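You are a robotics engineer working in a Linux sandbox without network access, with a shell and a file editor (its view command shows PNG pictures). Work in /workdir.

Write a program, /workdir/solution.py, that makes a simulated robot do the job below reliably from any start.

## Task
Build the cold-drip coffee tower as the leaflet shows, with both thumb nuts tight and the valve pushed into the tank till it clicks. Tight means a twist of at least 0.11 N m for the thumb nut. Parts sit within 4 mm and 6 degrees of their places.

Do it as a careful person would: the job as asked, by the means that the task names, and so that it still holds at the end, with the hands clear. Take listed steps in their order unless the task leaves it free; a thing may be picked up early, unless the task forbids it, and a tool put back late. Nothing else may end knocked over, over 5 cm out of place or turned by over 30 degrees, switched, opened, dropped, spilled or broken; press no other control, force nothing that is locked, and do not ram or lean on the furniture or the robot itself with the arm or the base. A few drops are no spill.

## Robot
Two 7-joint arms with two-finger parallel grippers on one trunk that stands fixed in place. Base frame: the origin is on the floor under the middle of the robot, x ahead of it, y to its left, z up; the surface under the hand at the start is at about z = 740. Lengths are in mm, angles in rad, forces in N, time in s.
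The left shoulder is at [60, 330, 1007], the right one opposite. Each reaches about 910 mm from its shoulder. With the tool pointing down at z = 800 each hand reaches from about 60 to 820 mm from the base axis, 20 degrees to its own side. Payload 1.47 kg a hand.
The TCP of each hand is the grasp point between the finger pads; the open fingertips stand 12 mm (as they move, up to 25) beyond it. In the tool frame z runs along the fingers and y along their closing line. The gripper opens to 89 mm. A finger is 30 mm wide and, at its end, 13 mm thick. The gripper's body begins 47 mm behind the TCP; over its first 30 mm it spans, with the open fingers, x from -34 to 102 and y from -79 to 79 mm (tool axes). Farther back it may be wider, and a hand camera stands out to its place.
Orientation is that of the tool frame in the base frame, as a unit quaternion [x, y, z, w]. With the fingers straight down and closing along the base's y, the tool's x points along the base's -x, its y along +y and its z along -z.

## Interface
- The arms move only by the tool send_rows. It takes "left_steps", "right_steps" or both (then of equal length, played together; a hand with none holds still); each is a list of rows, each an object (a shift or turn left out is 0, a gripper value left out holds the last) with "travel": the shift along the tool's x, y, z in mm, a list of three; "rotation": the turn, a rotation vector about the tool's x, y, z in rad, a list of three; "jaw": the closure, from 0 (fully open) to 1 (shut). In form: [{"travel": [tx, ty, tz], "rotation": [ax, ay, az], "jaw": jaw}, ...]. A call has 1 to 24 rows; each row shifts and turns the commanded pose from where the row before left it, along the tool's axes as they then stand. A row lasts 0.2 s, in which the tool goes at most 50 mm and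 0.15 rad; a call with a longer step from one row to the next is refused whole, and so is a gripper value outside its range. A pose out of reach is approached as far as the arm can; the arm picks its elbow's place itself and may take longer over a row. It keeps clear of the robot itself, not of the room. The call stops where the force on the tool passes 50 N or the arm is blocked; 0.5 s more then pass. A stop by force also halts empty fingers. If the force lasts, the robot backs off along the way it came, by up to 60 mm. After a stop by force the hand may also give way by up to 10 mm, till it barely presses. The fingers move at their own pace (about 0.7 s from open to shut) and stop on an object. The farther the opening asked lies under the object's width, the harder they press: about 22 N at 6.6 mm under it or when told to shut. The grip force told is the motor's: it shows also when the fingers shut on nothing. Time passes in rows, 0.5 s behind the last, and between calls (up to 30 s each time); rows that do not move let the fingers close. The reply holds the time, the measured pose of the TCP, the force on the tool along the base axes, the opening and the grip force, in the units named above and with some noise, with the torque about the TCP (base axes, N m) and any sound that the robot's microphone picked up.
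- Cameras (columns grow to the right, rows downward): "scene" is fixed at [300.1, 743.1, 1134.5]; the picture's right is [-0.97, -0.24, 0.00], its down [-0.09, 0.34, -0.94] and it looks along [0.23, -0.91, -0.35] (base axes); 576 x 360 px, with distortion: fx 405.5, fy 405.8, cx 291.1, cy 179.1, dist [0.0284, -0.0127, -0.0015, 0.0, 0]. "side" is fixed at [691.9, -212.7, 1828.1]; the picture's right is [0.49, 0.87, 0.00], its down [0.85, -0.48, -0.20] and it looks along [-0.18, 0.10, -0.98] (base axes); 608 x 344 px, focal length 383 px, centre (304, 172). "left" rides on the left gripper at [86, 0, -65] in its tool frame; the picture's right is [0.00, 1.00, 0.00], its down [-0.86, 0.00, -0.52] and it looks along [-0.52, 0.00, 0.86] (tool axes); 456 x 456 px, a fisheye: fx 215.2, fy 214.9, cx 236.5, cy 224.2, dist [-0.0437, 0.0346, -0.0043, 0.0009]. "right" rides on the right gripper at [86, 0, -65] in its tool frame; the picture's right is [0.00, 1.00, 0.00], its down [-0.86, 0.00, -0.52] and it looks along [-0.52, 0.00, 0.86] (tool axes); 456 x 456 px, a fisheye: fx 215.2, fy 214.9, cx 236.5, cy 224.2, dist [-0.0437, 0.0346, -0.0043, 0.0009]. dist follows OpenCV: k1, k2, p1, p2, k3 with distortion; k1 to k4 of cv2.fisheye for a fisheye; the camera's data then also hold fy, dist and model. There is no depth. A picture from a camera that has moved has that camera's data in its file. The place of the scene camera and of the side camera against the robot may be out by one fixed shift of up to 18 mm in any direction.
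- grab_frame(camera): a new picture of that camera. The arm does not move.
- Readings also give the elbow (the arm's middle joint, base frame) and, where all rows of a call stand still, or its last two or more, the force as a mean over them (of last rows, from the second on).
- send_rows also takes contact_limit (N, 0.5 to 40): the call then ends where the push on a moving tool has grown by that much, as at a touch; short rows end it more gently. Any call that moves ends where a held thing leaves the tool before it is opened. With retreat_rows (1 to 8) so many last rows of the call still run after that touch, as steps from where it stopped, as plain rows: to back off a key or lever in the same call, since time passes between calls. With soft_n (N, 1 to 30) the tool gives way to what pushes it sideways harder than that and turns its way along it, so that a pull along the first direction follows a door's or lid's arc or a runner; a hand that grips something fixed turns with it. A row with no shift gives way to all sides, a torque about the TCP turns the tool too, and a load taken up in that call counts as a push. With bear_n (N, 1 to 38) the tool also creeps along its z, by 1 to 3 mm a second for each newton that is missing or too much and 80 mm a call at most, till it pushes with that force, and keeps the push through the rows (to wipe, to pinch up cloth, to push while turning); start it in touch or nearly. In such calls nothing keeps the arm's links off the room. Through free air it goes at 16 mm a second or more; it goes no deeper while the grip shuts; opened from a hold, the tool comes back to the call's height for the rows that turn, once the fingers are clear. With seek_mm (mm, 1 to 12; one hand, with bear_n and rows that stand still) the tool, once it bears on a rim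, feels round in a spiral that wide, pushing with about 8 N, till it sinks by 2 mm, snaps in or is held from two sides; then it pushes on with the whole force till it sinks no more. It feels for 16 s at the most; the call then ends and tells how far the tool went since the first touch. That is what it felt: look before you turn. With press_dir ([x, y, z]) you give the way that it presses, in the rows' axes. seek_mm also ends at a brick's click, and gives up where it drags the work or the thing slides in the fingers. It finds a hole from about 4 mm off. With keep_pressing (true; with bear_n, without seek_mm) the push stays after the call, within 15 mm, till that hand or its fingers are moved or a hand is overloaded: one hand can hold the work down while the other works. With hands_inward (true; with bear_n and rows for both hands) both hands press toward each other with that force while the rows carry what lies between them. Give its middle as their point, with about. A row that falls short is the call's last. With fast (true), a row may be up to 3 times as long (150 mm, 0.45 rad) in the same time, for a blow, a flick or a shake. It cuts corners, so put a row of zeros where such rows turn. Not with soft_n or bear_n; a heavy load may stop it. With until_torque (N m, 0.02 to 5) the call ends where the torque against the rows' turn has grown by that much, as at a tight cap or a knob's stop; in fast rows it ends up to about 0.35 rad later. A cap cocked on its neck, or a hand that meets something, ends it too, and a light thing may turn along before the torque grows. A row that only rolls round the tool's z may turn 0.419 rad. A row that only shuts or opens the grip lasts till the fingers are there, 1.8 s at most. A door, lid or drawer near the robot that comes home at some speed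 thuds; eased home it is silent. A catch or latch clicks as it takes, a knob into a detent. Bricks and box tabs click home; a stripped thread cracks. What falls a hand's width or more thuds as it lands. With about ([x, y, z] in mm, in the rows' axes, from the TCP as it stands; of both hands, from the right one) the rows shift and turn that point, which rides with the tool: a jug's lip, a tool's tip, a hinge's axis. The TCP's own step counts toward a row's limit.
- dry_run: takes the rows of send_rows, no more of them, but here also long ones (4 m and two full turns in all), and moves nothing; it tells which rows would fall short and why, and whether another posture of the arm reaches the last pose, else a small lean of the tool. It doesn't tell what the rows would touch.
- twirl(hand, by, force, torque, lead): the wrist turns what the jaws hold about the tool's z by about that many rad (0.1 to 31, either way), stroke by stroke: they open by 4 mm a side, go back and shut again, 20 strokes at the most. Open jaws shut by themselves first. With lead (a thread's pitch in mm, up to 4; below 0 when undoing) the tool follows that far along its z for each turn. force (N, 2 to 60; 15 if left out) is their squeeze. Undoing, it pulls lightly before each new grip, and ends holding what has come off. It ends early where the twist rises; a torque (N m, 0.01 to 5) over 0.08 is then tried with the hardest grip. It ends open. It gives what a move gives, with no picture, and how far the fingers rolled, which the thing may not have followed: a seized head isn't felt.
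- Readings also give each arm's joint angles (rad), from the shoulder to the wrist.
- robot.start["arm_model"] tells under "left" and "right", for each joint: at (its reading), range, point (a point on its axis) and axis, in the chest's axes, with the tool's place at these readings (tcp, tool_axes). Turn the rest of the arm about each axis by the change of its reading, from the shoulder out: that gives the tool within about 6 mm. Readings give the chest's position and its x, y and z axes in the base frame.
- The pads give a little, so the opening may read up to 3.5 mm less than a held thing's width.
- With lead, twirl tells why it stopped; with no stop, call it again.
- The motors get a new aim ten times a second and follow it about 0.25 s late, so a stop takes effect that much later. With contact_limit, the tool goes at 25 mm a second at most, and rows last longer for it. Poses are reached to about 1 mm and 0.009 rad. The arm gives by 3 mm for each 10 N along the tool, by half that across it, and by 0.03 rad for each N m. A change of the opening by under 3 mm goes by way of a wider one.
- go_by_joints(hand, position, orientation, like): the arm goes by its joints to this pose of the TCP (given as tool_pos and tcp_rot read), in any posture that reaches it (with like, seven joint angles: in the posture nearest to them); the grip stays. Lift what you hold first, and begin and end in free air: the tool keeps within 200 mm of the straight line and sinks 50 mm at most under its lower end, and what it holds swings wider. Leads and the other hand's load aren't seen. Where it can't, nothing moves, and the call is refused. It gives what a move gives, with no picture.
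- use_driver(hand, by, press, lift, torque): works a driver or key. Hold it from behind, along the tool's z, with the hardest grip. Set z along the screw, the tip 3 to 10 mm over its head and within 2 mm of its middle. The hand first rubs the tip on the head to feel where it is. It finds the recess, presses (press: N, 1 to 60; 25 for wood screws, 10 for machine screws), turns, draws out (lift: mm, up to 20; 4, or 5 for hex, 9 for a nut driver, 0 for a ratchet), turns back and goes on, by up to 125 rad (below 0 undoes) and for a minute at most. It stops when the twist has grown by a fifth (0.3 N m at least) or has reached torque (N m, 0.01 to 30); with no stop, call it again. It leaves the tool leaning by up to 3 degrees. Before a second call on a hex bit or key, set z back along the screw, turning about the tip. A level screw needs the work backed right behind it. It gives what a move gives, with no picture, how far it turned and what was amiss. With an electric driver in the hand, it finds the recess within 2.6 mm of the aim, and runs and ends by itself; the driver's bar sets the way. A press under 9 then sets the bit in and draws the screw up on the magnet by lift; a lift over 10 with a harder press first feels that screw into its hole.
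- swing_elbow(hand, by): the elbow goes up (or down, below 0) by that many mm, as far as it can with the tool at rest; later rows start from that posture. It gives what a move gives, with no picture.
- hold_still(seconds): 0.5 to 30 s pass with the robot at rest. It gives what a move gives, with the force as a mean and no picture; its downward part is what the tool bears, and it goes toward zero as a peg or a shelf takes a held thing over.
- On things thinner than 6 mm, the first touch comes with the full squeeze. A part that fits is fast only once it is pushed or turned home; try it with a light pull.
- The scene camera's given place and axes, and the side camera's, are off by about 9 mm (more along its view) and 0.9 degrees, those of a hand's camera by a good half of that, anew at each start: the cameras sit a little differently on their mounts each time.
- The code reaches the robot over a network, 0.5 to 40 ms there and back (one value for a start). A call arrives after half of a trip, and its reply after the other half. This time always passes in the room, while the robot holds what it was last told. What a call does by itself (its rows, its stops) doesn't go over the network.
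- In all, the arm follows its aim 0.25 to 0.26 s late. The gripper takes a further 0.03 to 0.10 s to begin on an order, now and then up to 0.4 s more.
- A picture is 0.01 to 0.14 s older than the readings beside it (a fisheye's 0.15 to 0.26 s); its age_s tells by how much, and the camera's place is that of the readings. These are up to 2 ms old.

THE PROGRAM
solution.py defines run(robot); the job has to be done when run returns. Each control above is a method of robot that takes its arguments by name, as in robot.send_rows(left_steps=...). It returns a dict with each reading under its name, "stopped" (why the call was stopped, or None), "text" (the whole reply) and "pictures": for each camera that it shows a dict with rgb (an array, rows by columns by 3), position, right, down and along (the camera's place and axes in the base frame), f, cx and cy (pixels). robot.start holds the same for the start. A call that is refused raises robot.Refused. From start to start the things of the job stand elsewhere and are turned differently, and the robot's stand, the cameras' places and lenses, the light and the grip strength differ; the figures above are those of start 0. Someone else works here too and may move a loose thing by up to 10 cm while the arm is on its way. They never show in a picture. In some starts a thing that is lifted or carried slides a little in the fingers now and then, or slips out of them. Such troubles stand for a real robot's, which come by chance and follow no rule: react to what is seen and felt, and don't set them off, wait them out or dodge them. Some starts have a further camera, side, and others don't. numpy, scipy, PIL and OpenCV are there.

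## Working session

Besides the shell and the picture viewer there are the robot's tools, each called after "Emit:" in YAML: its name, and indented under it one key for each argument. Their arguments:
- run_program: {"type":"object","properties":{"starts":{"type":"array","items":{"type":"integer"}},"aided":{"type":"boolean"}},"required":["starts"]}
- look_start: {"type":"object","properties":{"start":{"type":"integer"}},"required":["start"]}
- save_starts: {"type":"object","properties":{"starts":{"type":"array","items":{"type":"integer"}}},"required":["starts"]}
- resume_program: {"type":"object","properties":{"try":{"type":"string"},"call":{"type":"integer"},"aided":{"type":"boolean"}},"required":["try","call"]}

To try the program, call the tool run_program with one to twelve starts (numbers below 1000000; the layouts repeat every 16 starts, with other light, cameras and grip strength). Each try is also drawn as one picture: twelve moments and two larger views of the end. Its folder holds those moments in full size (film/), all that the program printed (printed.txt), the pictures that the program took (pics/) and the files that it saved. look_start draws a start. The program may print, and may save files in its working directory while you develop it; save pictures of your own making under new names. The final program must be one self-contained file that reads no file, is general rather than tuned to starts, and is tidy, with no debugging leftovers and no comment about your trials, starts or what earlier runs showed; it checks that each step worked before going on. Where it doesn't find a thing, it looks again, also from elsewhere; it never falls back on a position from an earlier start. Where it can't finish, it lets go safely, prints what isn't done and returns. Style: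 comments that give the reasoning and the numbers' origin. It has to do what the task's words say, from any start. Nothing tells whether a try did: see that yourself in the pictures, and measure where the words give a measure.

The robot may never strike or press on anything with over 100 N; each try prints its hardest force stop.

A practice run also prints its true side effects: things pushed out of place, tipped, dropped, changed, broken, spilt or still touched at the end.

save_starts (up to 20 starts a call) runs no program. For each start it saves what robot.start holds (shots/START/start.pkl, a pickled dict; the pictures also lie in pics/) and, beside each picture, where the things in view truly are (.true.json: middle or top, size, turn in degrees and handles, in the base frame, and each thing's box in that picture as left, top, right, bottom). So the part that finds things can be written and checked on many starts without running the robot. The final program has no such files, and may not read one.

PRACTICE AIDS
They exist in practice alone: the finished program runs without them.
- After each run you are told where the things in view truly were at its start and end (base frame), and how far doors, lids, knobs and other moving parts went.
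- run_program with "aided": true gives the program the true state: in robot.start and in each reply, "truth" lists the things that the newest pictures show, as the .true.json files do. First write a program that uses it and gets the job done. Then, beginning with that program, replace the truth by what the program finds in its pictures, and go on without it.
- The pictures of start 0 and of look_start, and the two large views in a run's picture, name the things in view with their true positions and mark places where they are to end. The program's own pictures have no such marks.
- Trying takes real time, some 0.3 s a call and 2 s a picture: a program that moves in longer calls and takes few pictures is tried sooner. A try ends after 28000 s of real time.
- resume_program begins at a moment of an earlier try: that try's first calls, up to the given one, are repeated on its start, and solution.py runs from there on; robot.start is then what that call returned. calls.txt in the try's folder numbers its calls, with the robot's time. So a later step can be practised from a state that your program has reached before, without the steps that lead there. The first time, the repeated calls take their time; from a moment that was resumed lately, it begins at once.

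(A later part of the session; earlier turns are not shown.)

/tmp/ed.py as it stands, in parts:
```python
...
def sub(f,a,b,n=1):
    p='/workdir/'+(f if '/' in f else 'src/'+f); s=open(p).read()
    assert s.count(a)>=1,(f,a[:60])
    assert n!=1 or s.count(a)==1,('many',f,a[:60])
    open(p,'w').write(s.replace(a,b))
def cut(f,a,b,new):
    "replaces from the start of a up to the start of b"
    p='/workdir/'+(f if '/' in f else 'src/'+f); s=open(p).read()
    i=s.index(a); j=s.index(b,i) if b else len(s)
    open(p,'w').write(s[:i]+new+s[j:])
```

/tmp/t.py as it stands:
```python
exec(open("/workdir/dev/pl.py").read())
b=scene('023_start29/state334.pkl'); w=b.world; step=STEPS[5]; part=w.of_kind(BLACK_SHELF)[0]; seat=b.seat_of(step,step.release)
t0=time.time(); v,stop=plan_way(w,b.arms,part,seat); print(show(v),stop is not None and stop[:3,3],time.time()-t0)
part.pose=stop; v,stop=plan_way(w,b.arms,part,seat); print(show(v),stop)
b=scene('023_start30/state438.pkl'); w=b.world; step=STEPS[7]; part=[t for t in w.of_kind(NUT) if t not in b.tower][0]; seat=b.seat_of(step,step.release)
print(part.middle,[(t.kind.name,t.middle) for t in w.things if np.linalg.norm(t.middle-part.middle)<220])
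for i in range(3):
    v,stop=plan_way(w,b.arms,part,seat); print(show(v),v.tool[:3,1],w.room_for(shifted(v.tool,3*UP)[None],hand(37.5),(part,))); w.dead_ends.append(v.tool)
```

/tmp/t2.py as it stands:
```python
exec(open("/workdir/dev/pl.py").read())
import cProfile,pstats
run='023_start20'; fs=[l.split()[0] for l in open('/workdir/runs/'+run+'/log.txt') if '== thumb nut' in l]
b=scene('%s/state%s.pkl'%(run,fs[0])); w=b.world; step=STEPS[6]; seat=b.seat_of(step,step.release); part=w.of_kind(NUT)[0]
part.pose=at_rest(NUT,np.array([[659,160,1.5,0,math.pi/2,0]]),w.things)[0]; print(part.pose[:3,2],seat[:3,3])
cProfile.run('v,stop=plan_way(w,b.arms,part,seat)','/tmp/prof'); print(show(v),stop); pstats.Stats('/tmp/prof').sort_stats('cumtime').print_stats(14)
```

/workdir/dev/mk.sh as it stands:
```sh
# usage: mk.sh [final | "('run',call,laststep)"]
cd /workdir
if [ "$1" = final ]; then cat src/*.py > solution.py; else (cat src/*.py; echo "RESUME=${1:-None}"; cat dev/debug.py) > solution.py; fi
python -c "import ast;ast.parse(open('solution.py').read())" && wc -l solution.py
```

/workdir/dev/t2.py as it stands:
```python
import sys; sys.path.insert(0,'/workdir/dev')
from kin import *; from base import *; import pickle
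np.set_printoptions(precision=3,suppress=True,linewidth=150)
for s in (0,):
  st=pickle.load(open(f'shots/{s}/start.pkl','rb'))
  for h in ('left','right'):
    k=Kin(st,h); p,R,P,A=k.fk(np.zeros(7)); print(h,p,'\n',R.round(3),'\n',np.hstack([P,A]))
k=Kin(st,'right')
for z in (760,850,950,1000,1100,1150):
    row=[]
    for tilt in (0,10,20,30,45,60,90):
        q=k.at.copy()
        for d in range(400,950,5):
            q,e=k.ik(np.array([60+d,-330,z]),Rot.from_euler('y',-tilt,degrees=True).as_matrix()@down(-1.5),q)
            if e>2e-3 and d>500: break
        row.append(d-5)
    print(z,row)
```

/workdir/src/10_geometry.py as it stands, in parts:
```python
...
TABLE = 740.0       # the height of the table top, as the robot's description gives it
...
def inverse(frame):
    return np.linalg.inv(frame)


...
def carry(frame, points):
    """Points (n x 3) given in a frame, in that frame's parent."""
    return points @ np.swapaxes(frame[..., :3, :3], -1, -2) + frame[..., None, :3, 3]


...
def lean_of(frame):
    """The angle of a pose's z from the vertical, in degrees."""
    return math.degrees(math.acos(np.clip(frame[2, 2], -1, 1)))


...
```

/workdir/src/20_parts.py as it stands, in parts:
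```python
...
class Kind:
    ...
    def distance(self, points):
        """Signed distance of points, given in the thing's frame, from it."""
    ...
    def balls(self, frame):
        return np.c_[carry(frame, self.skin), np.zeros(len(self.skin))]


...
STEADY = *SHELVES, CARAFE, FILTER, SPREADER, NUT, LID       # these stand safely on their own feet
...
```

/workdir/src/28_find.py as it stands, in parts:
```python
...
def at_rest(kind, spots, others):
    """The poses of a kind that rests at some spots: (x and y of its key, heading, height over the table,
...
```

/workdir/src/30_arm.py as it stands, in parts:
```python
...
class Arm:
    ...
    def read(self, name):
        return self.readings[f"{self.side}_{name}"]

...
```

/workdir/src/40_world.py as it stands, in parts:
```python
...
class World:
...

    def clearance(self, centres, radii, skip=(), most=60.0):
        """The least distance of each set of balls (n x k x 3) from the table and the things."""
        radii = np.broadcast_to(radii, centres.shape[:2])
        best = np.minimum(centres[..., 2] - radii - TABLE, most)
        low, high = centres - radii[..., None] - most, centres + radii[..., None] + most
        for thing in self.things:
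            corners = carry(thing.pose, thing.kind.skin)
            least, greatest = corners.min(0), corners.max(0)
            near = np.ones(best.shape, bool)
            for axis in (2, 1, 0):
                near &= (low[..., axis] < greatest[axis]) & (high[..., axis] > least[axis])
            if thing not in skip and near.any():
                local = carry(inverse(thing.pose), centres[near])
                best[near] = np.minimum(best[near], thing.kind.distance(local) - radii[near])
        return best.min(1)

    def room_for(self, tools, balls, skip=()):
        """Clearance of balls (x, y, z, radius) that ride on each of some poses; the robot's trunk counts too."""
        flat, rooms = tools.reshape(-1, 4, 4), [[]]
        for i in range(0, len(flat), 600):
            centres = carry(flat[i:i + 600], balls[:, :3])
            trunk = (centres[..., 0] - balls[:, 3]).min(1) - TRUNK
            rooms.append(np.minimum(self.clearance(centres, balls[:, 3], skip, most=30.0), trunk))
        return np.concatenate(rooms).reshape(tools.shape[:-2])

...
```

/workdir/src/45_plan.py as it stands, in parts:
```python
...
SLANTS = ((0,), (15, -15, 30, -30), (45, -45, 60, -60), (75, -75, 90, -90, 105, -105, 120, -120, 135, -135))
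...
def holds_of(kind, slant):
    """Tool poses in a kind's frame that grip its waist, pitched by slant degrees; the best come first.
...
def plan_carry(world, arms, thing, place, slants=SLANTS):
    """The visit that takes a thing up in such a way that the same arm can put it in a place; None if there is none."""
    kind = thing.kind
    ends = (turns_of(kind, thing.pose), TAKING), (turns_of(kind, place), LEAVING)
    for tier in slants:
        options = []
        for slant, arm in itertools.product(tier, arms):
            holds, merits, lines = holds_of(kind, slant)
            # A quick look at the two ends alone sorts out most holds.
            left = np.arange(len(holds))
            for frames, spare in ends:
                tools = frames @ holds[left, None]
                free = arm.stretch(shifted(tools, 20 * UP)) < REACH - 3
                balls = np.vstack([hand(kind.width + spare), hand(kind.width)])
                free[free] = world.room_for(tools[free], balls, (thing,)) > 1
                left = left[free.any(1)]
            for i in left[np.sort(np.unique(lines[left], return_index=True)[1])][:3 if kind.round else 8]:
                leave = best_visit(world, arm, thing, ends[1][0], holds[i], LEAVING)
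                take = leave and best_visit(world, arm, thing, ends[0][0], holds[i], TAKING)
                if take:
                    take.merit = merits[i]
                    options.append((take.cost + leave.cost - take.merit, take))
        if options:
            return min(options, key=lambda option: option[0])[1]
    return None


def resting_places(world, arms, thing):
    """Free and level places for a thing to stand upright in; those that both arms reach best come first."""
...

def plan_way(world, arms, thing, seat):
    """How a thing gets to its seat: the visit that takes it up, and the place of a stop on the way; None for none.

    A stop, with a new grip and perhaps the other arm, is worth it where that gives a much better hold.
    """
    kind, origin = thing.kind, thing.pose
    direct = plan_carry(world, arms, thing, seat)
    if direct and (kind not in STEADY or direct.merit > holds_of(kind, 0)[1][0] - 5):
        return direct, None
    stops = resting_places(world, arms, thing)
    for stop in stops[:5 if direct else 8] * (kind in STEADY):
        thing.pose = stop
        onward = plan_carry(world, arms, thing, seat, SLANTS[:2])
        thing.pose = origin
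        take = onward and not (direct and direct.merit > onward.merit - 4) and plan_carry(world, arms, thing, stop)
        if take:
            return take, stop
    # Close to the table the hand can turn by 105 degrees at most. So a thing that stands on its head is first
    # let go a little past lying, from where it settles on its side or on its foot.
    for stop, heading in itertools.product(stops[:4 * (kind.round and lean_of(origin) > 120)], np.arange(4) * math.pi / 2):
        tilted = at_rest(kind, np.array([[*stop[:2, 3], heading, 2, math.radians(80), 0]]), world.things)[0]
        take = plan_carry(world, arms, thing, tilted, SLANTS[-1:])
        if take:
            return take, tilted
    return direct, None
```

```bash
cd /workdir; export OMP_NUM_THREADS=1 OPENBLAS_NUM_THREADS=1; cat > /tmp/e.py <<'EOF'
exec(open('/workdir/dev/ed.py').read())
cut('40_world.py','    def clearance(','    def room_for(','''    def clearance(self, centres, radii, skip=(), most=60.0):
        """The least distance of each set of balls (n x k x 3) from the table and the things."""
        radii = np.broadcast_to(radii, centres.shape[:2])
        lows, highs = (np.moveaxis(centres, 2, 0) + sign * radii for sign in (-1, 1))
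        low, high = lows.min(2), highs.max(2)
        best = np.minimum(low[2] - TABLE, most)
        for thing in self.things:
            # Only such balls count as are nearer to the thing's box than to anything so far.
            corners, margin = carry(thing.pose, thing.kind.skin)[..., None], np.maximum(best, 0)
            least, greatest = corners.min(0) - margin, corners.max(0) + margin
            sets = np.flatnonzero(((low < greatest) & (high > least)).all(0))
            if thing not in skip and len(sets):
                i, j = np.nonzero(((lows[:, sets] < greatest[:, sets, None]) & (highs[:, sets] > least[:, sets, None])).all(0))
                local = carry(inverse(thing.pose), centres[sets[i], j])
                np.minimum.at(best, sets[i], thing.kind.distance(local) - radii[sets[i], j])
        return best

''')
cut('45_plan.py','def plan_way(',None,'''def plan_way(world, arms, thing, seat):
    """How a thing gets to its seat: the visit that takes it up, and the place of a stop on the way; None for none.

    A stop, with a new grip and perhaps the other arm, is worth it where that gives a much better hold.
    """
    kind, origin, lean = thing.kind, thing.pose, lean_of(thing.pose)
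    direct = plan_carry(world, arms, thing, seat)
    if direct and (kind not in STEADY or direct.merit > holds_of(kind, 0)[1][0] - 5):
        return direct, None
    stops, least = resting_places(world, arms, thing), direct.merit + 4 if direct else -math.inf
    for stop in stops[:5 if direct else 8] * (kind in STEADY):
        thing.pose = stop
        onward = plan_carry(world, arms, thing, seat, SLANTS[:2])
        thing.pose = origin
        take = onward and onward.merit > least and plan_carry(world, arms, thing, stop)
        if take and take.merit > least - 4:
            return take, stop
    # Close to the table the hand can turn by 105 degrees at most, and it reaches best where it leans toward the robot.
    # So a thing that lies awkwardly is laid down anew, if possible with its top that way. One that stands on its head
    # is let go a little past lying, from where it settles on its side or on its foot.
    for heading, stop in itertools.product((-90, -45, -135, 0, 180, 90), stops[:4 * (kind.round and lean > 40 and not direct)]):
        spot = [*stop[:2, 3], math.radians(heading), 2, math.radians(lean if lean < 120 else 80), 0]
        laid = at_rest(kind, np.array([spot]), world.things)
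        take = (world.room_for(laid, kind.balls(np.eye(4)), (thing,))[0] > 1.5
                and plan_carry(world, arms, thing, laid[0], SLANTS[-2:]))
        if take:
            return take, laid[0]
    return direct, None
''')
sub('45_plan.py','''                    take.merit = merits[i]
                    options.append((take.cost + leave.cost - take.merit, take))''','''                    # A visit with room and reach to spare costs about -10.
                    take.merit = merits[i] - max(0.0, take.cost + 4)
                    options.append((take.cost + leave.cost - merits[i], take))''')
EOF
python /tmp/e.py; bash dev/mk.sh; timeout 300 python /tmp/t.py; timeout 300 python /tmp/t2.py 2>&1 | head -40
```

```text
2258 solution.py
left slant -0 roll 0 hold [44.    0.   15.72] cost -5.9 merit 7.9 stretch 633 q [ 0.27  1.09  0.04  0.82 -0.04  1.23 -1.28] [643.41  85.9  760.  ] 4.265129804611206
right slant -0 roll 0 hold [ 8.    0.   15.72] cost -6.0 merit 12.2 stretch 636 q [ 0.6   1.12  0.03  0.79 -0.03  1.22 -0.94] None
[554.96 179.88 749.1 ] [('shelf board', array([625.29,  42.04, 750.  ])), ('thumb nut', array([554.96, 179.88, 749.1 ])), ('tank lid', array([556.68,  32.75, 756.6 ]))]
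left slant -0 roll 0 hold [ 5.   0.  26.4] cost -9.8 merit 15.0 stretch 440 q [ 0.24  0.4   0.05  2.05 -0.03  0.69 -1.27] [-1.  0.  0.] [5.08]
left slant -0 roll 0 hold [ 5.   0.  26.4] cost 2.2 merit 8.7 stretch 440 q [ 0.24  0.4   0.05  2.05 -0.03  0.69 -1.27] [-1.  0.  0.] [5.08]
left slant -0 roll 0 hold [ 5.   0.  26.4] cost 5.9 merit 5.1 stretch 441 q [ 0.23  0.4   0.06  2.05 -0.03  0.7  -1.52] [-0.97  0.26  0.  ] [2.21]
[ 1.   -0.07  0.  ] [ 459.37 -188.73  981.7 ]
left slant 90 roll 0 hold [24.9  0.   4.5] cost -8.0 merit 4.0 stretch 562 q [ 0.41  0.74 -0.05  1.43 -0.25  1.07  0.43] [[  0.     0.    -1.   544.57]
 [ -1.     0.    -0.    60.  ]
 [  0.     1.     0.   761.83]
 [  0.     0.     0.     1.  ]]
Mon Dec 21 16:57:00 2026    /tmp/prof

         13186606 function calls in 43.809 seconds

   Ordered by: cumulative time
   List reduced from 223 to 14 due to restriction <14>

   ncalls  tottime  percall  cumtime  percall filename:lineno(function)
        1    0.000    0.000   43.808   43.808 {built-in method builtins.exec}
        1    0.000    0.000   43.808   43.808 <string>:1(<module>)
        1    0.001    0.001   43.808   43.808 /workdir/src/45_plan.py:173(plan_way)
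       18    0.160    0.009   43.767    2.432 /workdir/src/45_plan.py:120(plan_carry)
     2106    0.541    0.000   29.353    0.014 /workdir/src/40_world.py:38(room_for)
     3058    6.004    0.002   27.100    0.009 /workdir/src/40_world.py:21(clearance)
      218    0.191    0.001   23.345    0.107 /workdir/src/45_plan.py:72(best_visit)
      582    0.768    0.001   12.381    0.021 /workdir/src/30_arm.py:104(solve)
   236324    8.761    0.000    8.761    0.000 {method 'reduce' of 'numpy.ufunc' objects}
    12028    2.334    0.000    7.582    0.001 /workdir/src/30_arm.py:80(forward)
    10911    4.267    0.000    6.910    0.001 /workdir/src/20_parts.py:116(distance)
    62561    3.319    0.000    3.467    0.000 /workdir/src/10_geometry.py:71(carry)
```

Emit:
run_program:
  starts: [29,30,35,20,37,39,42,44,45,32,40,52]
  aided: true

```text
start 29: the program ran to its end; ended at 1576 s after 856 calls; force stops 0; side effects: none; picture: runs/026_start29/film.png
truly, at the start (base frame, mm): drip stand middle [587.0, -181.0, 864.0], turned 52.0 degrees; small carafe middle [627.0, -563.0, 783.0], turned -150.0 degrees; oak shelf middle [643.0, 84.0, 765.0], turned -91.0 degrees; grounds chamber middle [739.0, -154.0, 775.0], turned -138.0 degrees; filter disc middle [459.0, -380.0, 763.0], turned 132.0 degrees; drip spreader middle [549.0, -405.0, 756.0], turned -137.0 degrees; black shelf middle [738.0, 83.0, 765.0], turned -91.0 degrees; water tank middle [795.0, -472.0, 788.0], turned -41.0 degrees; tank lid middle [538.0, 102.0, 756.0], turned -173.0 degrees; thumb nut middle [693.0, 211.0, 754.0], turned -108.0 degrees; thumb nut middle [471.0, 241.0, 749.0], turned -173.0 degrees; drip valve middle [688.0, -493.0, 809.0], turned -92.0 degrees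; shelf board middle [628.0, 85.0, 750.0], turned -91.0 degrees
truly, at the end (base frame, mm): drip stand middle [587.0, -180.0, 864.0], turned 52.0 degrees; small carafe middle [587.0, -181.0, 799.0], turned -146.0 degrees; oak shelf middle [588.0, -180.0, 880.0], turned 52.0 degrees; grounds chamber middle [589.0, -180.0, 885.0], turned -74.0 degrees; filter disc middle [589.0, -180.0, 890.0], turned -81.0 degrees; drip spreader middle [589.0, -180.0, 921.0], turned -105.0 degrees; black shelf middle [588.0, -179.0, 970.0], turned -128.0 degrees; water tank middle [795.0, -472.0, 788.0], turned -41.0 degrees; tank lid middle [538.0, 102.0, 756.0], turned -173.0 degrees; thumb nut middle [657.0, -99.0, 749.0], turned -121.0 degrees; thumb nut middle [628.0, -128.0, 985.0], turned 75.0 degrees; drip valve middle [688.0, -493.0, 809.0], turned -92.0 degrees; tower leaflet middle [910.0, -170.0, 873.0], turned -90.0 degrees; shelf board middle [628.0, 85.0, 750.0], turned -91.0 degrees; glassware board middle [631.0, -431.0, 762.0], turned -92.0 degrees
Setback: the drip spreader stops 8 mm above its place.
Looking for the thumb nut again.
Setback: the thumb nut has left the fingers.
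Looking for the thumb nut again.
Setback: the thumb nut has left the fingers.
Looking for the thumb nut again.
Looking for the thumb nut again.
Setback: no arm could take the thumb nut from where it seemed to lie to its place.
Looking for the thumb nut again.
Setback: no arm could take the thumb nut from where it seemed to lie to its place.
e it seemed to lie to its place")
<run_path>.Setback: no arm could take the thumb nut from where it seemed to lie to its place

During handling of the above exception, another exception occurred:

Traceback (most recent call last):
  File "solution.py", line 2255, in run
    else: b.build()
          ~~~~~~~^^
  File "solution.py", line 1760, in build
    self.persist(self.carry_out, step)
    ~~~~~~~~~~~~^^^^^^^^^^^^^^^^^^^^^^
  File "solution.py", line 1779, in persist
    print(f"Setback: {setback}.")
    ~~~~~^^^^^^^^^^^^^^^^^^^^^^^^
  File "solution.py", line 2240, in print
    if spy.bad>7: raise KeyError('dev guard')
                  ^^^^^^^^^^^^^^^^^^^^^^^^^^^
KeyError: 'dev guard'

start 30: the program ran to its end; ended at 1283 s after 619 calls; force stops 0; side effects: none; picture: runs/026_start30/film.png
truly, at the start (base frame, mm): drip stand middle [561.0, -211.0, 864.0], turned -93.0 degrees; small carafe middle [477.0, -511.0, 785.0], turned 150.0 degrees; oak shelf middle [640.0, 45.0, 765.0], turned -90.0 degrees; grounds chamber middle [556.0, -367.0, 783.0], turned -31.0 degrees; filter disc middle [499.0, -671.0, 759.0], turned -100.0 degrees; drip spreader middle [620.0, -582.0, 756.0], turned -56.0 degrees; black shelf middle [735.0, 45.0, 765.0], turned -90.0 degrees; water tank middle [735.0, -299.0, 788.0], turned 111.0 degrees; tank lid middle [556.0, 32.0, 756.0], turned 43.0 degrees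; thumb nut middle [495.0, 151.0, 757.0], turned -124.0 degrees; thumb nut middle [554.0, 179.0, 749.0], turned -98.0 degrees; drip valve middle [685.0, -545.0, 809.0], turned -90.0 degrees; shelf board middle [625.0, 45.0, 750.0], turned -90.0 degrees
truly, at the end (base frame, mm): drip stand middle [561.0, -211.0, 864.0], turned -92.0 degrees; small carafe middle [561.0, -210.0, 799.0], turned -164.0 degrees; oak shelf middle [561.0, -211.0, 880.0], turned -92.0 degrees; grounds chamber middle [562.0, -212.0, 885.0], turned -15.0 degrees; filter disc middle [562.0, -212.0, 890.0], turned -56.0 degrees; drip spreader middle [563.0, -212.0, 921.0], turned -10.0 degrees; black shelf middle [561.0, -210.0, 970.0], turned -92.0 degrees; water tank middle [561.0, -210.0, 997.0], turned 141.0 degrees; tank lid middle [561.0, -210.0, 1047.0], turned 43.0 degrees; thumb nut middle [558.0, -277.0, 985.0], turned 96.0 degrees; thumb nut middle [563.0, -145.0, 985.0], turned 119.0 degrees; drip valve middle [561.0, -210.0, 1019.0], turned -60.0 degrees
The tower is built.
sim 1283 real 1963 cpu 119

start 35: the program ran to its end; ended at 1417 s after 653 calls; force stops 0; side effects: none; picture: runs/026_start35/film.png
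truly, at the start (base frame, mm): drip stand middle [438.0, -105.0, 864.0], turned 59.0 degrees; small carafe middle [295.0, -305.0, 782.0], turned 127.0 degrees; oak shelf middle [494.0, 166.0, 765.0], turned -89.0 degrees; grounds chamber middle [602.0, -64.0, 775.0], turned -36.0 degrees; filter disc middle [427.0, -460.0, 767.0], turned 39.0 degrees; drip spreader middle [550.0, -511.0, 754.0], turned 25.0 degrees; black shelf middle [589.0, 167.0, 765.0], turned -89.0 degrees; water tank middle [548.0, -279.0, 796.0], turned 142.0 degrees; tank lid middle [315.0, 94.0, 755.0], turned 161.0 degrees; thumb nut middle [509.0, 303.0, 753.0], turned -169.0 degrees; thumb nut middle [399.0, 251.0, 757.0], turned -142.0 degrees; drip valve middle [535.0, -445.0, 809.0], turned -90.0 degrees; shelf board middle [479.0, 166.0, 750.0], turned -89.0 degrees; tower leaflet middle [762.0, -135.0, 873.0], turned -91.0 degrees; glassware board middle [475.0, -385.0, 762.0], turned -90.0 degrees; scrap tray middle [535.0, 460.0, 755.0], turned -90.0 degrees
truly, at the end (base frame, mm): drip stand middle [438.0, -104.0, 864.0], turned 58.0 degrees; small carafe middle [438.0, -104.0, 799.0], turned -157.0 degrees; oak shelf middle [437.0, -104.0, 880.0], turned -121.0 degrees; grounds chamber middle [437.0, -104.0, 885.0], turned -51.0 degrees; filter disc middle [437.0, -105.0, 890.0], turned 132.0 degrees; drip spreader middle [437.0, -105.0, 921.0], turned 152.0 degrees; black shelf middle [437.0, -104.0, 970.0], turned -122.0 degrees; water tank middle [438.0, -104.0, 997.0], turned 113.0 degrees; tank lid middle [439.0, -104.0, 1047.0], turned -175.0 degrees; thumb nut middle [403.0, -161.0, 985.0], turned 62.0 degrees; thumb nut middle [472.0, -48.0, 985.0], turned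 -121.0 degrees; drip valve middle [438.0, -104.0, 1019.0], turned -105.0 degrees; glassware board middle [475.0, -385.0, 762.0], turned -90.0 degrees
Setback: the tank lid has left the fingers.
Looking for the tank lid again.
The tower is built.
sim 1417 real 2155 cpu 163

start 20: the program ran to its end; ended at 1277 s after 647 calls; force stops 0; side effects: none; picture: runs/026_start20/film.png
truly, at the start (base frame, mm): drip stand middle [636.0, -65.0, 864.0], turned -4.0 degrees; small carafe middle [768.0, -344.0, 785.0], turned 74.0 degrees; oak shelf middle [651.0, 136.0, 765.0], turned -90.0 degrees; grounds chamber middle [668.0, -295.0, 783.0], turned 83.0 degrees; filter disc middle [620.0, -446.0, 767.0], turned -79.0 degrees; drip spreader middle [476.0, -391.0, 756.0], turned -27.0 degrees; black shelf middle [746.0, 135.0, 765.0], turned -90.0 degrees; water tank middle [731.0, -186.0, 788.0], turned -69.0 degrees; tank lid middle [551.0, 346.0, 749.0], turned 73.0 degrees; thumb nut middle [489.0, 156.0, 757.0], turned -47.0 degrees; thumb nut middle [578.0, 198.0, 757.0], turned 51.0 degrees; drip valve middle [687.0, -411.0, 809.0], turned -83.0 degrees; shelf board middle [636.0, 136.0, 750.0], turned -90.0 degrees; glassware board middle [620.0, -358.0, 762.0], turned -83.0 degrees
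truly, at the end (base frame, mm): drip stand middle [575.0, -53.0, 864.0], turned 9.0 degrees; small carafe middle [575.0, -54.0, 799.0], turned 90.0 degrees; oak shelf middle [575.0, -53.0, 880.0], turned -171.0 degrees; grounds chamber middle [576.0, -53.0, 885.0], turned 117.0 degrees; filter disc middle [577.0, -53.0, 890.0], turned -18.0 degrees; drip spreader middle [576.0, -54.0, 921.0], turned 19.0 degrees; black shelf middle [574.0, -54.0, 970.0], turned 9.0 degrees; water tank middle [731.0, -186.0, 788.0], turned -69.0 degrees; tank lid middle [551.0, 346.0, 749.0], turned 73.0 degrees; thumb nut middle [640.0, -43.0, 991.0], turned 76.0 degrees; thumb nut middle [509.0, -63.0, 985.0], turned -43.0 degrees; drip valve middle [687.0, -411.0, 809.0], turned -83.0 degrees; shelf board middle [636.0, 136.0, 750.0], turned -90.0 degrees
Setback: the stand is still too far off.
There is no room to slide the stand nearer.
Looking for the thumb nut again.
Setback: no arm reaches the nut from straight above.
Setback: no arm reaches the nut from straight above.
Setback: no arm reaches the nut from straight above.
Setback: no arm reaches the nut from straight above.
Setback: no arm reaches the nut from straight above.
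Setback: no arm reaches the nut from straight above.
Setback: no arm reaches the nut from straight above.
    raise Setback("no arm reaches the nut from straight above")
<run_path>.Setback: no arm reaches the nut from straight above

During handling of the above exception, another exception occurred:

Traceback (most recent call last):
  File "solution.py", line 2255, in run
    else: b.build()
          ~~~~~~~^^
  File "solution.py", line 1760, in build
    self.persist(self.carry_out, step)
    ~~~~~~~~~~~~^^^^^^^^^^^^^^^^^^^^^^
  File "solution.py", line 1779, in persist
    print(f"Setback: {setback}.")
    ~~~~~^^^^^^^^^^^^^^^^^^^^^^^^
  File "solution.py", line 2240, in print
    if spy.bad>7: raise KeyError('dev guard')
                  ^^^^^^^^^^^^^^^^^^^^^^^^^^^
KeyError: 'dev guard'

start 37: the program ran to its end; ended at 1632 s after 744 calls; force stops 0; side effects: none; picture: runs/026_start37/film.png
truly, at the start (base frame, mm): drip stand middle [596.0, 14.0, 864.0], turned -23.0 degrees; small carafe middle [514.0, -428.0, 782.0], turned 162.0 degrees; oak shelf middle [640.0, 245.0, 765.0], turned -90.0 degrees; grounds chamber middle [595.0, -145.0, 775.0], turned -160.0 degrees; filter disc middle [705.0, -432.0, 759.0], turned 158.0 degrees; drip spreader middle [761.0, -318.0, 756.0], turned 2.0 degrees; black shelf middle [735.0, 245.0, 765.0], turned -90.0 degrees; water tank middle [619.0, -310.0, 796.0], turned -39.0 degrees; tank lid middle [467.0, 190.0, 756.0], turned 2.0 degrees; thumb nut middle [576.0, 283.0, 757.0], turned 153.0 degrees; thumb nut middle [456.0, 358.0, 753.0], turned -161.0 degrees; drip valve middle [685.0, -345.0, 809.0], turned -90.0 degrees; shelf board middle [625.0, 245.0, 750.0], turned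 -90.0 degrees
truly, at the end (base frame, mm): drip stand middle [553.0, 49.0, 864.0], turned 4.0 degrees; small carafe middle [553.0, 50.0, 799.0], turned -101.0 degrees; oak shelf middle [554.0, 49.0, 880.0], turned 3.0 degrees; grounds chamber middle [554.0, 50.0, 885.0], turned -115.0 degrees; filter disc middle [555.0, 51.0, 890.0], turned 154.0 degrees; drip spreader middle [554.0, 50.0, 921.0], turned 78.0 degrees; black shelf middle [553.0, 48.0, 970.0], turned 4.0 degrees; water tank middle [554.0, 48.0, 997.0], turned 6.0 degrees; tank lid middle [553.0, 48.0, 1047.0], turned 92.0 degrees; thumb nut middle [487.0, 45.0, 985.0], turned 16.0 degrees; thumb nut middle [619.0, 53.0, 985.0], turned -169.0 degrees; drip valve middle [554.0, 48.0, 1019.0], turned -15.0 degrees
Looking for the carafe again.
Setback: the thumb nut has left the fingers.
Looking for the thumb nut again.
Setback: the thumb nut isn't seen twice in the same place.
The tower is built.
sim 1632 real 2544 cpu 272

start 39: the program ran to its end; ended at 1483 s after 690 calls; force stops 0; side effects: none; picture: runs/026_start39/film.png
truly, at the start (base frame, mm): drip stand middle [701.0, -114.0, 864.0], turned 172.0 degrees; small carafe middle [556.0, -254.0, 785.0], turned 89.0 degrees; oak shelf middle [693.0, 177.0, 765.0], turned -90.0 degrees; grounds chamber middle [746.0, -488.0, 775.0], turned 45.0 degrees; filter disc middle [661.0, -341.0, 767.0], turned 116.0 degrees; drip spreader middle [578.0, -507.0, 748.0], turned 148.0 degrees; black shelf middle [788.0, 177.0, 765.0], turned -90.0 degrees; water tank middle [610.0, -427.0, 796.0], turned 164.0 degrees; tank lid middle [582.0, 192.0, 756.0], turned 149.0 degrees; thumb nut middle [709.0, 349.0,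 749.0], turned 45.0 degrees; thumb nut middle [503.0, 203.0, 749.0], turned -164.0 degrees; drip valve middle [735.0, -395.0, 809.0], turned -90.0 degrees; shelf board middle [678.0, 177.0, 750.0], turned -90.0 degrees; glassware board middle [675.0, -335.0, 762.0], turned -90.0 degrees
truly, at the end (base frame, mm): drip stand middle [601.0, -125.0, 864.0], turned -175.0 degrees; small carafe middle [601.0, -125.0, 799.0], turned 90.0 degrees; oak shelf middle [602.0, -125.0, 880.0], turned 6.0 degrees; grounds chamber middle [602.0, -125.0, 885.0], turned 30.0 degrees; filter disc middle [603.0, -124.0, 890.0], turned 166.0 degrees; drip spreader middle [603.0, -124.0, 921.0], turned 179.0 degrees; black shelf middle [601.0, -125.0, 970.0], turned -175.0 degrees; water tank middle [602.0, -125.0, 997.0], turned -135.0 degrees; tank lid middle [601.0, -125.0, 1047.0], turned 88.0 degrees; thumb nut middle [667.0, -119.0, 985.0], turned -48.0 degrees; thumb nut middle [536.0, -131.0, 985.0], turned 133.0 degrees; drip valve middle [602.0, -125.0, 1019.0], turned -120.0 degrees
The tower is built.
sim 1483 real 2249 cpu 175

start 42: the program ran to its end; ended at 1390 s after 676 calls; force stops 0; side effects: none; picture: runs/026_start42/film.png
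truly, at the start (base frame, mm): drip stand middle [468.0, -52.0, 864.0], turned 86.0 degrees; small carafe middle [514.0, -331.0, 785.0], turned 174.0 degrees; oak shelf middle [540.0, 195.0, 765.0], turned -90.0 degrees; grounds chamber middle [562.0, -485.0, 764.0], turned 28.0 degrees; filter disc middle [587.0, -299.0, 767.0], turned 99.0 degrees; drip spreader middle [684.0, -479.0, 748.0], turned 49.0 degrees; black shelf middle [635.0, 195.0, 765.0], turned -90.0 degrees; water tank middle [619.0, -205.0, 796.0], turned -28.0 degrees; tank lid middle [445.0, 176.0, 756.0], turned 69.0 degrees; thumb nut middle [450.0, 323.0, 754.0], turned -173.0 degrees; thumb nut middle [353.0, 134.0, 753.0], turned 69.0 degrees; drip valve middle [594.0, -363.0, 809.0], turned -87.0 degrees; glassware board middle [530.0, -306.0, 762.0], turned -87.0 degrees; shelf board middle [525.0, 195.0, 750.0], turned -90.0 degrees; tower leaflet middle [819.0, -69.0, 873.0], turned -89.0 degrees
truly, at the end (base frame, mm): drip stand middle [467.0, -51.0, 864.0], turned 86.0 degrees; small carafe middle [467.0, -51.0, 799.0], turned 173.0 degrees; oak shelf middle [468.0, -51.0, 880.0], turned -94.0 degrees; grounds chamber middle [468.0, -50.0, 885.0], turned 164.0 degrees; filter disc middle [469.0, -50.0, 890.0], turned 99.0 degrees; drip spreader middle [468.0, -50.0, 921.0], turned 152.0 degrees; black shelf middle [467.0, -51.0, 970.0], turned -94.0 degrees; water tank middle [467.0, -52.0, 997.0], turned -28.0 degrees; tank lid middle [467.0, -53.0, 1047.0], turned 43.0 degrees; thumb nut middle [462.0, -117.0, 985.0], turned -41.0 degrees; thumb nut middle [472.0, 14.0, 985.0], turned 81.0 degrees; drip valve middle [467.0, -52.0, 1019.0], turned -27.0 degrees
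Setback: the thumb nut has left the fingers.
Looking for the thumb nut again.
The tower is built.
sim 1390 real 2161 cpu 128

start 44: the program ran to its end; ended at 1297 s after 589 calls; force stops 0; side effects: none; picture: runs/026_start44/film.png
truly, at the start (base frame, mm): drip stand middle [471.0, -57.0, 864.0], turned 179.0 degrees; small carafe middle [480.0, -304.0, 785.0], turned 101.0 degrees; oak shelf middle [549.0, 176.0, 765.0], turned -91.0 degrees; grounds chamber middle [743.0, -415.0, 764.0], turned -81.0 degrees; filter disc middle [512.0, -506.0, 759.0], turned -71.0 degrees; drip spreader middle [676.0, -322.0, 756.0], turned -110.0 degrees; black shelf middle [644.0, 174.0, 765.0], turned -91.0 degrees; water tank middle [623.0, -53.0, 788.0], turned -162.0 degrees; tank lid middle [364.0, 161.0, 754.0], turned -77.0 degrees; thumb nut middle [411.0, 334.0, 749.0], turned -18.0 degrees; thumb nut middle [414.0, 248.0, 757.0], turned 101.0 degrees; drip valve middle [585.0, -395.0, 809.0], turned -90.0 degrees; shelf board middle [534.0, 177.0, 750.0], turned -91.0 degrees; glassware board middle [525.0, -335.0, 762.0], turned -90.0 degrees; tower leaflet middle [817.0, -65.0, 873.0], turned -91.0 degrees
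truly, at the end (base frame, mm): drip stand middle [471.0, -58.0, 864.0], turned 179.0 degrees; small carafe middle [472.0, -57.0, 799.0], turned 132.0 degrees; oak shelf middle [470.0, -57.0, 880.0], turned -1.0 degrees; grounds chamber middle [471.0, -57.0, 885.0], turned -115.0 degrees; filter disc middle [472.0, -56.0, 890.0], turned 60.0 degrees; drip spreader middle [471.0, -58.0, 921.0], turned -79.0 degrees; black shelf middle [471.0, -58.0, 970.0], turned -1.0 degrees; water tank middle [472.0, -57.0, 997.0], turned -148.0 degrees; tank lid middle [472.0, -57.0, 1047.0], turned 168.0 degrees; thumb nut middle [537.0, -58.0, 985.0], turned 26.0 degrees; thumb nut middle [405.0, -57.0, 985.0], turned 28.0 degrees; drip valve middle [472.0, -57.0, 1019.0], turned -136.0 degrees
Looking for the thumb nut again.
The tower is built.
sim 1297 real 2002 cpu 132

start 45: the program ran to its end; ended at 1367 s after 662 calls; force stops 0; side effects: none; picture: runs/026_start45/film.png
truly, at the start (base frame, mm): drip stand middle [587.0, -181.0, 864.0], turned 52.0 degrees; small carafe middle [627.0, -563.0, 783.0], turned -150.0 degrees; oak shelf middle [643.0, 84.0, 765.0], turned -91.0 degrees; grounds chamber middle [739.0, -154.0, 775.0], turned -138.0 degrees; filter disc middle [459.0, -380.0, 763.0], turned 132.0 degrees; drip spreader middle [549.0, -405.0, 756.0], turned -137.0 degrees; black shelf middle [738.0, 83.0, 765.0], turned -91.0 degrees; water tank middle [795.0, -472.0, 788.0], turned -41.0 degrees; tank lid middle [538.0, 102.0, 756.0], turned -173.0 degrees; thumb nut middle [693.0, 211.0, 754.0], turned -108.0 degrees; thumb nut middle [471.0, 241.0, 749.0], turned -173.0 degrees; drip valve middle [688.0, -493.0,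 809.0], turned -92.0 degrees; shelf board middle [628.0, 85.0, 750.0], turned -91.0 degrees; glassware board middle [631.0, -431.0, 762.0], turned -92.0 degrees
truly, at the end (base frame, mm): drip stand middle [587.0, -180.0, 864.0], turned 52.0 degrees; small carafe middle [587.0, -180.0, 799.0], turned -146.0 degrees; oak shelf middle [586.0, -180.0, 880.0], turned 52.0 degrees; grounds chamber middle [586.0, -181.0, 885.0], turned -168.0 degrees; filter disc middle [586.0, -182.0, 890.0], turned 115.0 degrees; drip spreader middle [585.0, -180.0, 921.0], turned -106.0 degrees; black shelf middle [588.0, -179.0, 970.0], turned -128.0 degrees; water tank middle [588.0, -179.0, 997.0], turned -11.0 degrees; tank lid middle [587.0, -179.0, 1047.0], turned 112.0 degrees; thumb nut middle [546.0, -232.0, 985.0], turned -121.0 degrees; thumb nut middle [628.0, -128.0, 985.0], turned -162.0 degrees; drip valve middle [588.0, -179.0, 1019.0], turned -92.0 degrees
Looking for the thumb nut again.
The tower is built.
sim 1367 real 2098 cpu 127

start 32: the program ran to its end; ended at 1375 s after 653 calls; force stops 0; side effects: none; picture: runs/026_start32/film.png
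truly, at the start (base frame, mm): drip stand middle [528.0, -130.0, 864.0], turned -90.0 degrees; small carafe middle [456.0, -346.0, 785.0], turned 100.0 degrees; oak shelf middle [537.0, 128.0, 765.0], turned -94.0 degrees; grounds chamber middle [672.0, -462.0, 783.0], turned 26.0 degrees; filter disc middle [604.0, -542.0, 759.0], turned -161.0 degrees; drip spreader middle [481.0, -555.0, 748.0], turned -45.0 degrees; black shelf middle [632.0, 121.0, 765.0], turned -94.0 degrees; water tank middle [647.0, -181.0, 788.0], turned 44.0 degrees; tank lid middle [384.0, 279.0, 753.0], turned 72.0 degrees; thumb nut middle [599.0, 260.0, 752.0], turned 171.0 degrees; thumb nut middle [491.0, 249.0, 757.0], turned -106.0 degrees; drip valve middle [585.0, -445.0, 809.0], turned -90.0 degrees; shelf board middle [522.0, 129.0, 750.0], turned -94.0 degrees; glassware board middle [525.0, -385.0, 762.0], turned -90.0 degrees
truly, at the end (base frame, mm): drip stand middle [527.0, -129.0, 864.0], turned -89.0 degrees; small carafe middle [528.0, -129.0, 799.0], turned 82.0 degrees; oak shelf middle [527.0, -129.0, 880.0], turned -89.0 degrees; grounds chamber middle [527.0, -128.0, 885.0], turned 27.0 degrees; filter disc middle [527.0, -129.0, 890.0], turned -70.0 degrees; drip spreader middle [528.0, -128.0, 921.0], turned 1.0 degrees; black shelf middle [526.0, -129.0, 970.0], turned -89.0 degrees; water tank middle [527.0, -129.0, 997.0], turned 75.0 degrees; tank lid middle [527.0, -129.0, 1047.0], turned -34.0 degrees; thumb nut middle [525.0, -63.0, 985.0], turned 136.0 degrees; thumb nut middle [528.0, -195.0, 985.0], turned 147.0 degrees; drip valve middle [527.0, -129.0, 1019.0], turned -30.0 degrees
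The tower is built.
sim 1375 real 2227 cpu 151

start 40: the program ran to its end; ended at 1607 s after 796 calls; force stops 0; side effects: none; picture: runs/026_start40/film.png
truly, at the start (base frame, mm): drip stand middle [554.0, -79.0, 864.0], turned 0.0 degrees; small carafe middle [697.0, -373.0, 785.0], turned 138.0 degrees; oak shelf middle [592.0, 150.0, 765.0], turned -87.0 degrees; grounds chamber middle [571.0, -455.0, 783.0], turned 90.0 degrees; filter disc middle [442.0, -297.0, 767.0], turned 63.0 degrees; drip spreader middle [417.0, -459.0, 755.0], turned -169.0 degrees; black shelf middle [687.0, 155.0, 765.0], turned -87.0 degrees; water tank middle [693.0, -193.0, 788.0], turned 148.0 degrees; tank lid middle [550.0, 331.0, 749.0], turned 105.0 degrees; thumb nut middle [405.0, 222.0, 754.0], turned -152.0 degrees; thumb nut middle [527.0, 179.0, 757.0], turned 103.0 degrees; drip valve middle [640.0, -411.0, 809.0], turned -88.0 degrees; shelf board middle [577.0, 149.0, 750.0], turned -87.0 degrees; glassware board middle [579.0, -353.0, 762.0], turned -88.0 degrees
truly, at the end (base frame, mm): drip stand middle [555.0, -80.0, 864.0], turned 0.0 degrees; small carafe middle [556.0, -80.0, 799.0], turned -162.0 degrees; oak shelf middle [555.0, -80.0, 880.0], turned -180.0 degrees; grounds chamber middle [556.0, -80.0, 885.0], turned 104.0 degrees; filter disc middle [556.0, -79.0, 890.0], turned 3.0 degrees; drip spreader middle [556.0, -81.0, 921.0], turned -7.0 degrees; black shelf middle [555.0, -80.0, 970.0], turned 0.0 degrees; water tank middle [555.0, -79.0, 997.0], turned 163.0 degrees; tank lid middle [554.0, -80.0, 1047.0], turned 106.0 degrees; thumb nut middle [489.0, -80.0, 985.0], turned -157.0 degrees; thumb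 nut middle [621.0, -80.0, 985.0], turned 53.0 degrees; drip valve middle [555.0, -79.0, 1019.0], turned -101.0 degrees
Setback: the black shelf has left the fingers.
Looking for the black shelf again.
Setback: the fingers shut to 0 mm, which is not the thumb nut's width.
Looking for the thumb nut again.
Setback: the tank lid has left the fingers.
Looking for the tank lid again.
The tower is built.
sim 1607 real 2369 cpu 148

start 52: the program ran to its end; ended at 1373 s after 723 calls; force stops 0; side effects: none; picture: runs/026_start52/film.png
truly, at the start (base frame, mm): drip stand middle [636.0, -65.0, 864.0], turned -4.0 degrees; small carafe middle [768.0, -344.0, 785.0], turned 74.0 degrees; oak shelf middle [651.0, 136.0, 765.0], turned -90.0 degrees; grounds chamber middle [668.0, -295.0, 783.0], turned 83.0 degrees; filter disc middle [620.0, -446.0, 767.0], turned -79.0 degrees; drip spreader middle [476.0, -391.0, 756.0], turned -27.0 degrees; black shelf middle [746.0, 135.0, 765.0], turned -90.0 degrees; water tank middle [731.0, -186.0, 788.0], turned -69.0 degrees; tank lid middle [551.0, 346.0, 749.0], turned 73.0 degrees; thumb nut middle [489.0, 156.0, 757.0], turned -47.0 degrees; thumb nut middle [578.0, 198.0, 757.0], turned 51.0 degrees; drip valve middle [687.0, -411.0, 809.0], turned -83.0 degrees; shelf board middle [636.0, 136.0, 750.0], turned -90.0 degrees
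truly, at the end (base frame, mm): drip stand middle [577.0, -51.0, 864.0], turned 8.0 degrees; small carafe middle [577.0, -51.0, 799.0], turned 105.0 degrees; oak shelf middle [576.0, -51.0, 880.0], turned -172.0 degrees; grounds chamber middle [576.0, -52.0, 885.0], turned 114.0 degrees; filter disc middle [577.0, -51.0, 890.0], turned 26.0 degrees; drip spreader middle [576.0, -52.0, 921.0], turned 17.0 degrees; black shelf middle [576.0, -51.0, 970.0], turned 8.0 degrees; water tank middle [731.0, -186.0, 788.0], turned -69.0 degrees; tank lid middle [551.0, 346.0, 749.0], turned 73.0 degrees; thumb nut middle [642.0, -42.0, 991.0], turned -152.0 degrees; thumb nut middle [511.0, -60.0, 985.0], turned 4.0 degrees; drip valve middle [687.0, -411.0, 809.0], turned -83.0 degrees; shelf board middle [636.0, 136.0, 750.0], turned -90.0 degrees
Setback: the stand is still too far off.
There is no room to slide the stand nearer.
There is no room to slide the stand nearer.
Setback: the black shelf has left the fingers.
Looking for the black shelf again.
Setback: no arm reaches the nut from straight above.
Setback: no arm reaches the nut from straight above.
Setback: no arm reaches the nut from straight above.
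Setback: no arm reaches the nut from straight above.
Setback: no arm reaches the nut from straight above.
Setback: no arm reaches the nut from straight above.
Setback: no arm reaches the nut from straight above.
Setback: no arm reaches the nut from straight above.
    raise Setback("no arm reaches the nut from straight above")
<run_path>.Setback: no arm reaches the nut from straight above

During handling of the above exception, another exception occurred:

Traceback (most recent call last):
  File "solution.py", line 2255, in run
    else: b.build()
          ~~~~~~~^^
  File "solution.py", line 1760, in build
    self.persist(self.carry_out, step)
    ~~~~~~~~~~~~^^^^^^^^^^^^^^^^^^^^^^
  File "solution.py", line 1779, in persist
    print(f"Setback: {setback}.")
    ~~~~~^^^^^^^^^^^^^^^^^^^^^^^^
  File "solution.py", line 2240, in print
    if spy.bad>7: raise KeyError('dev guard')
                  ^^^^^^^^^^^^^^^^^^^^^^^^^^^
KeyError: 'dev guard'
```

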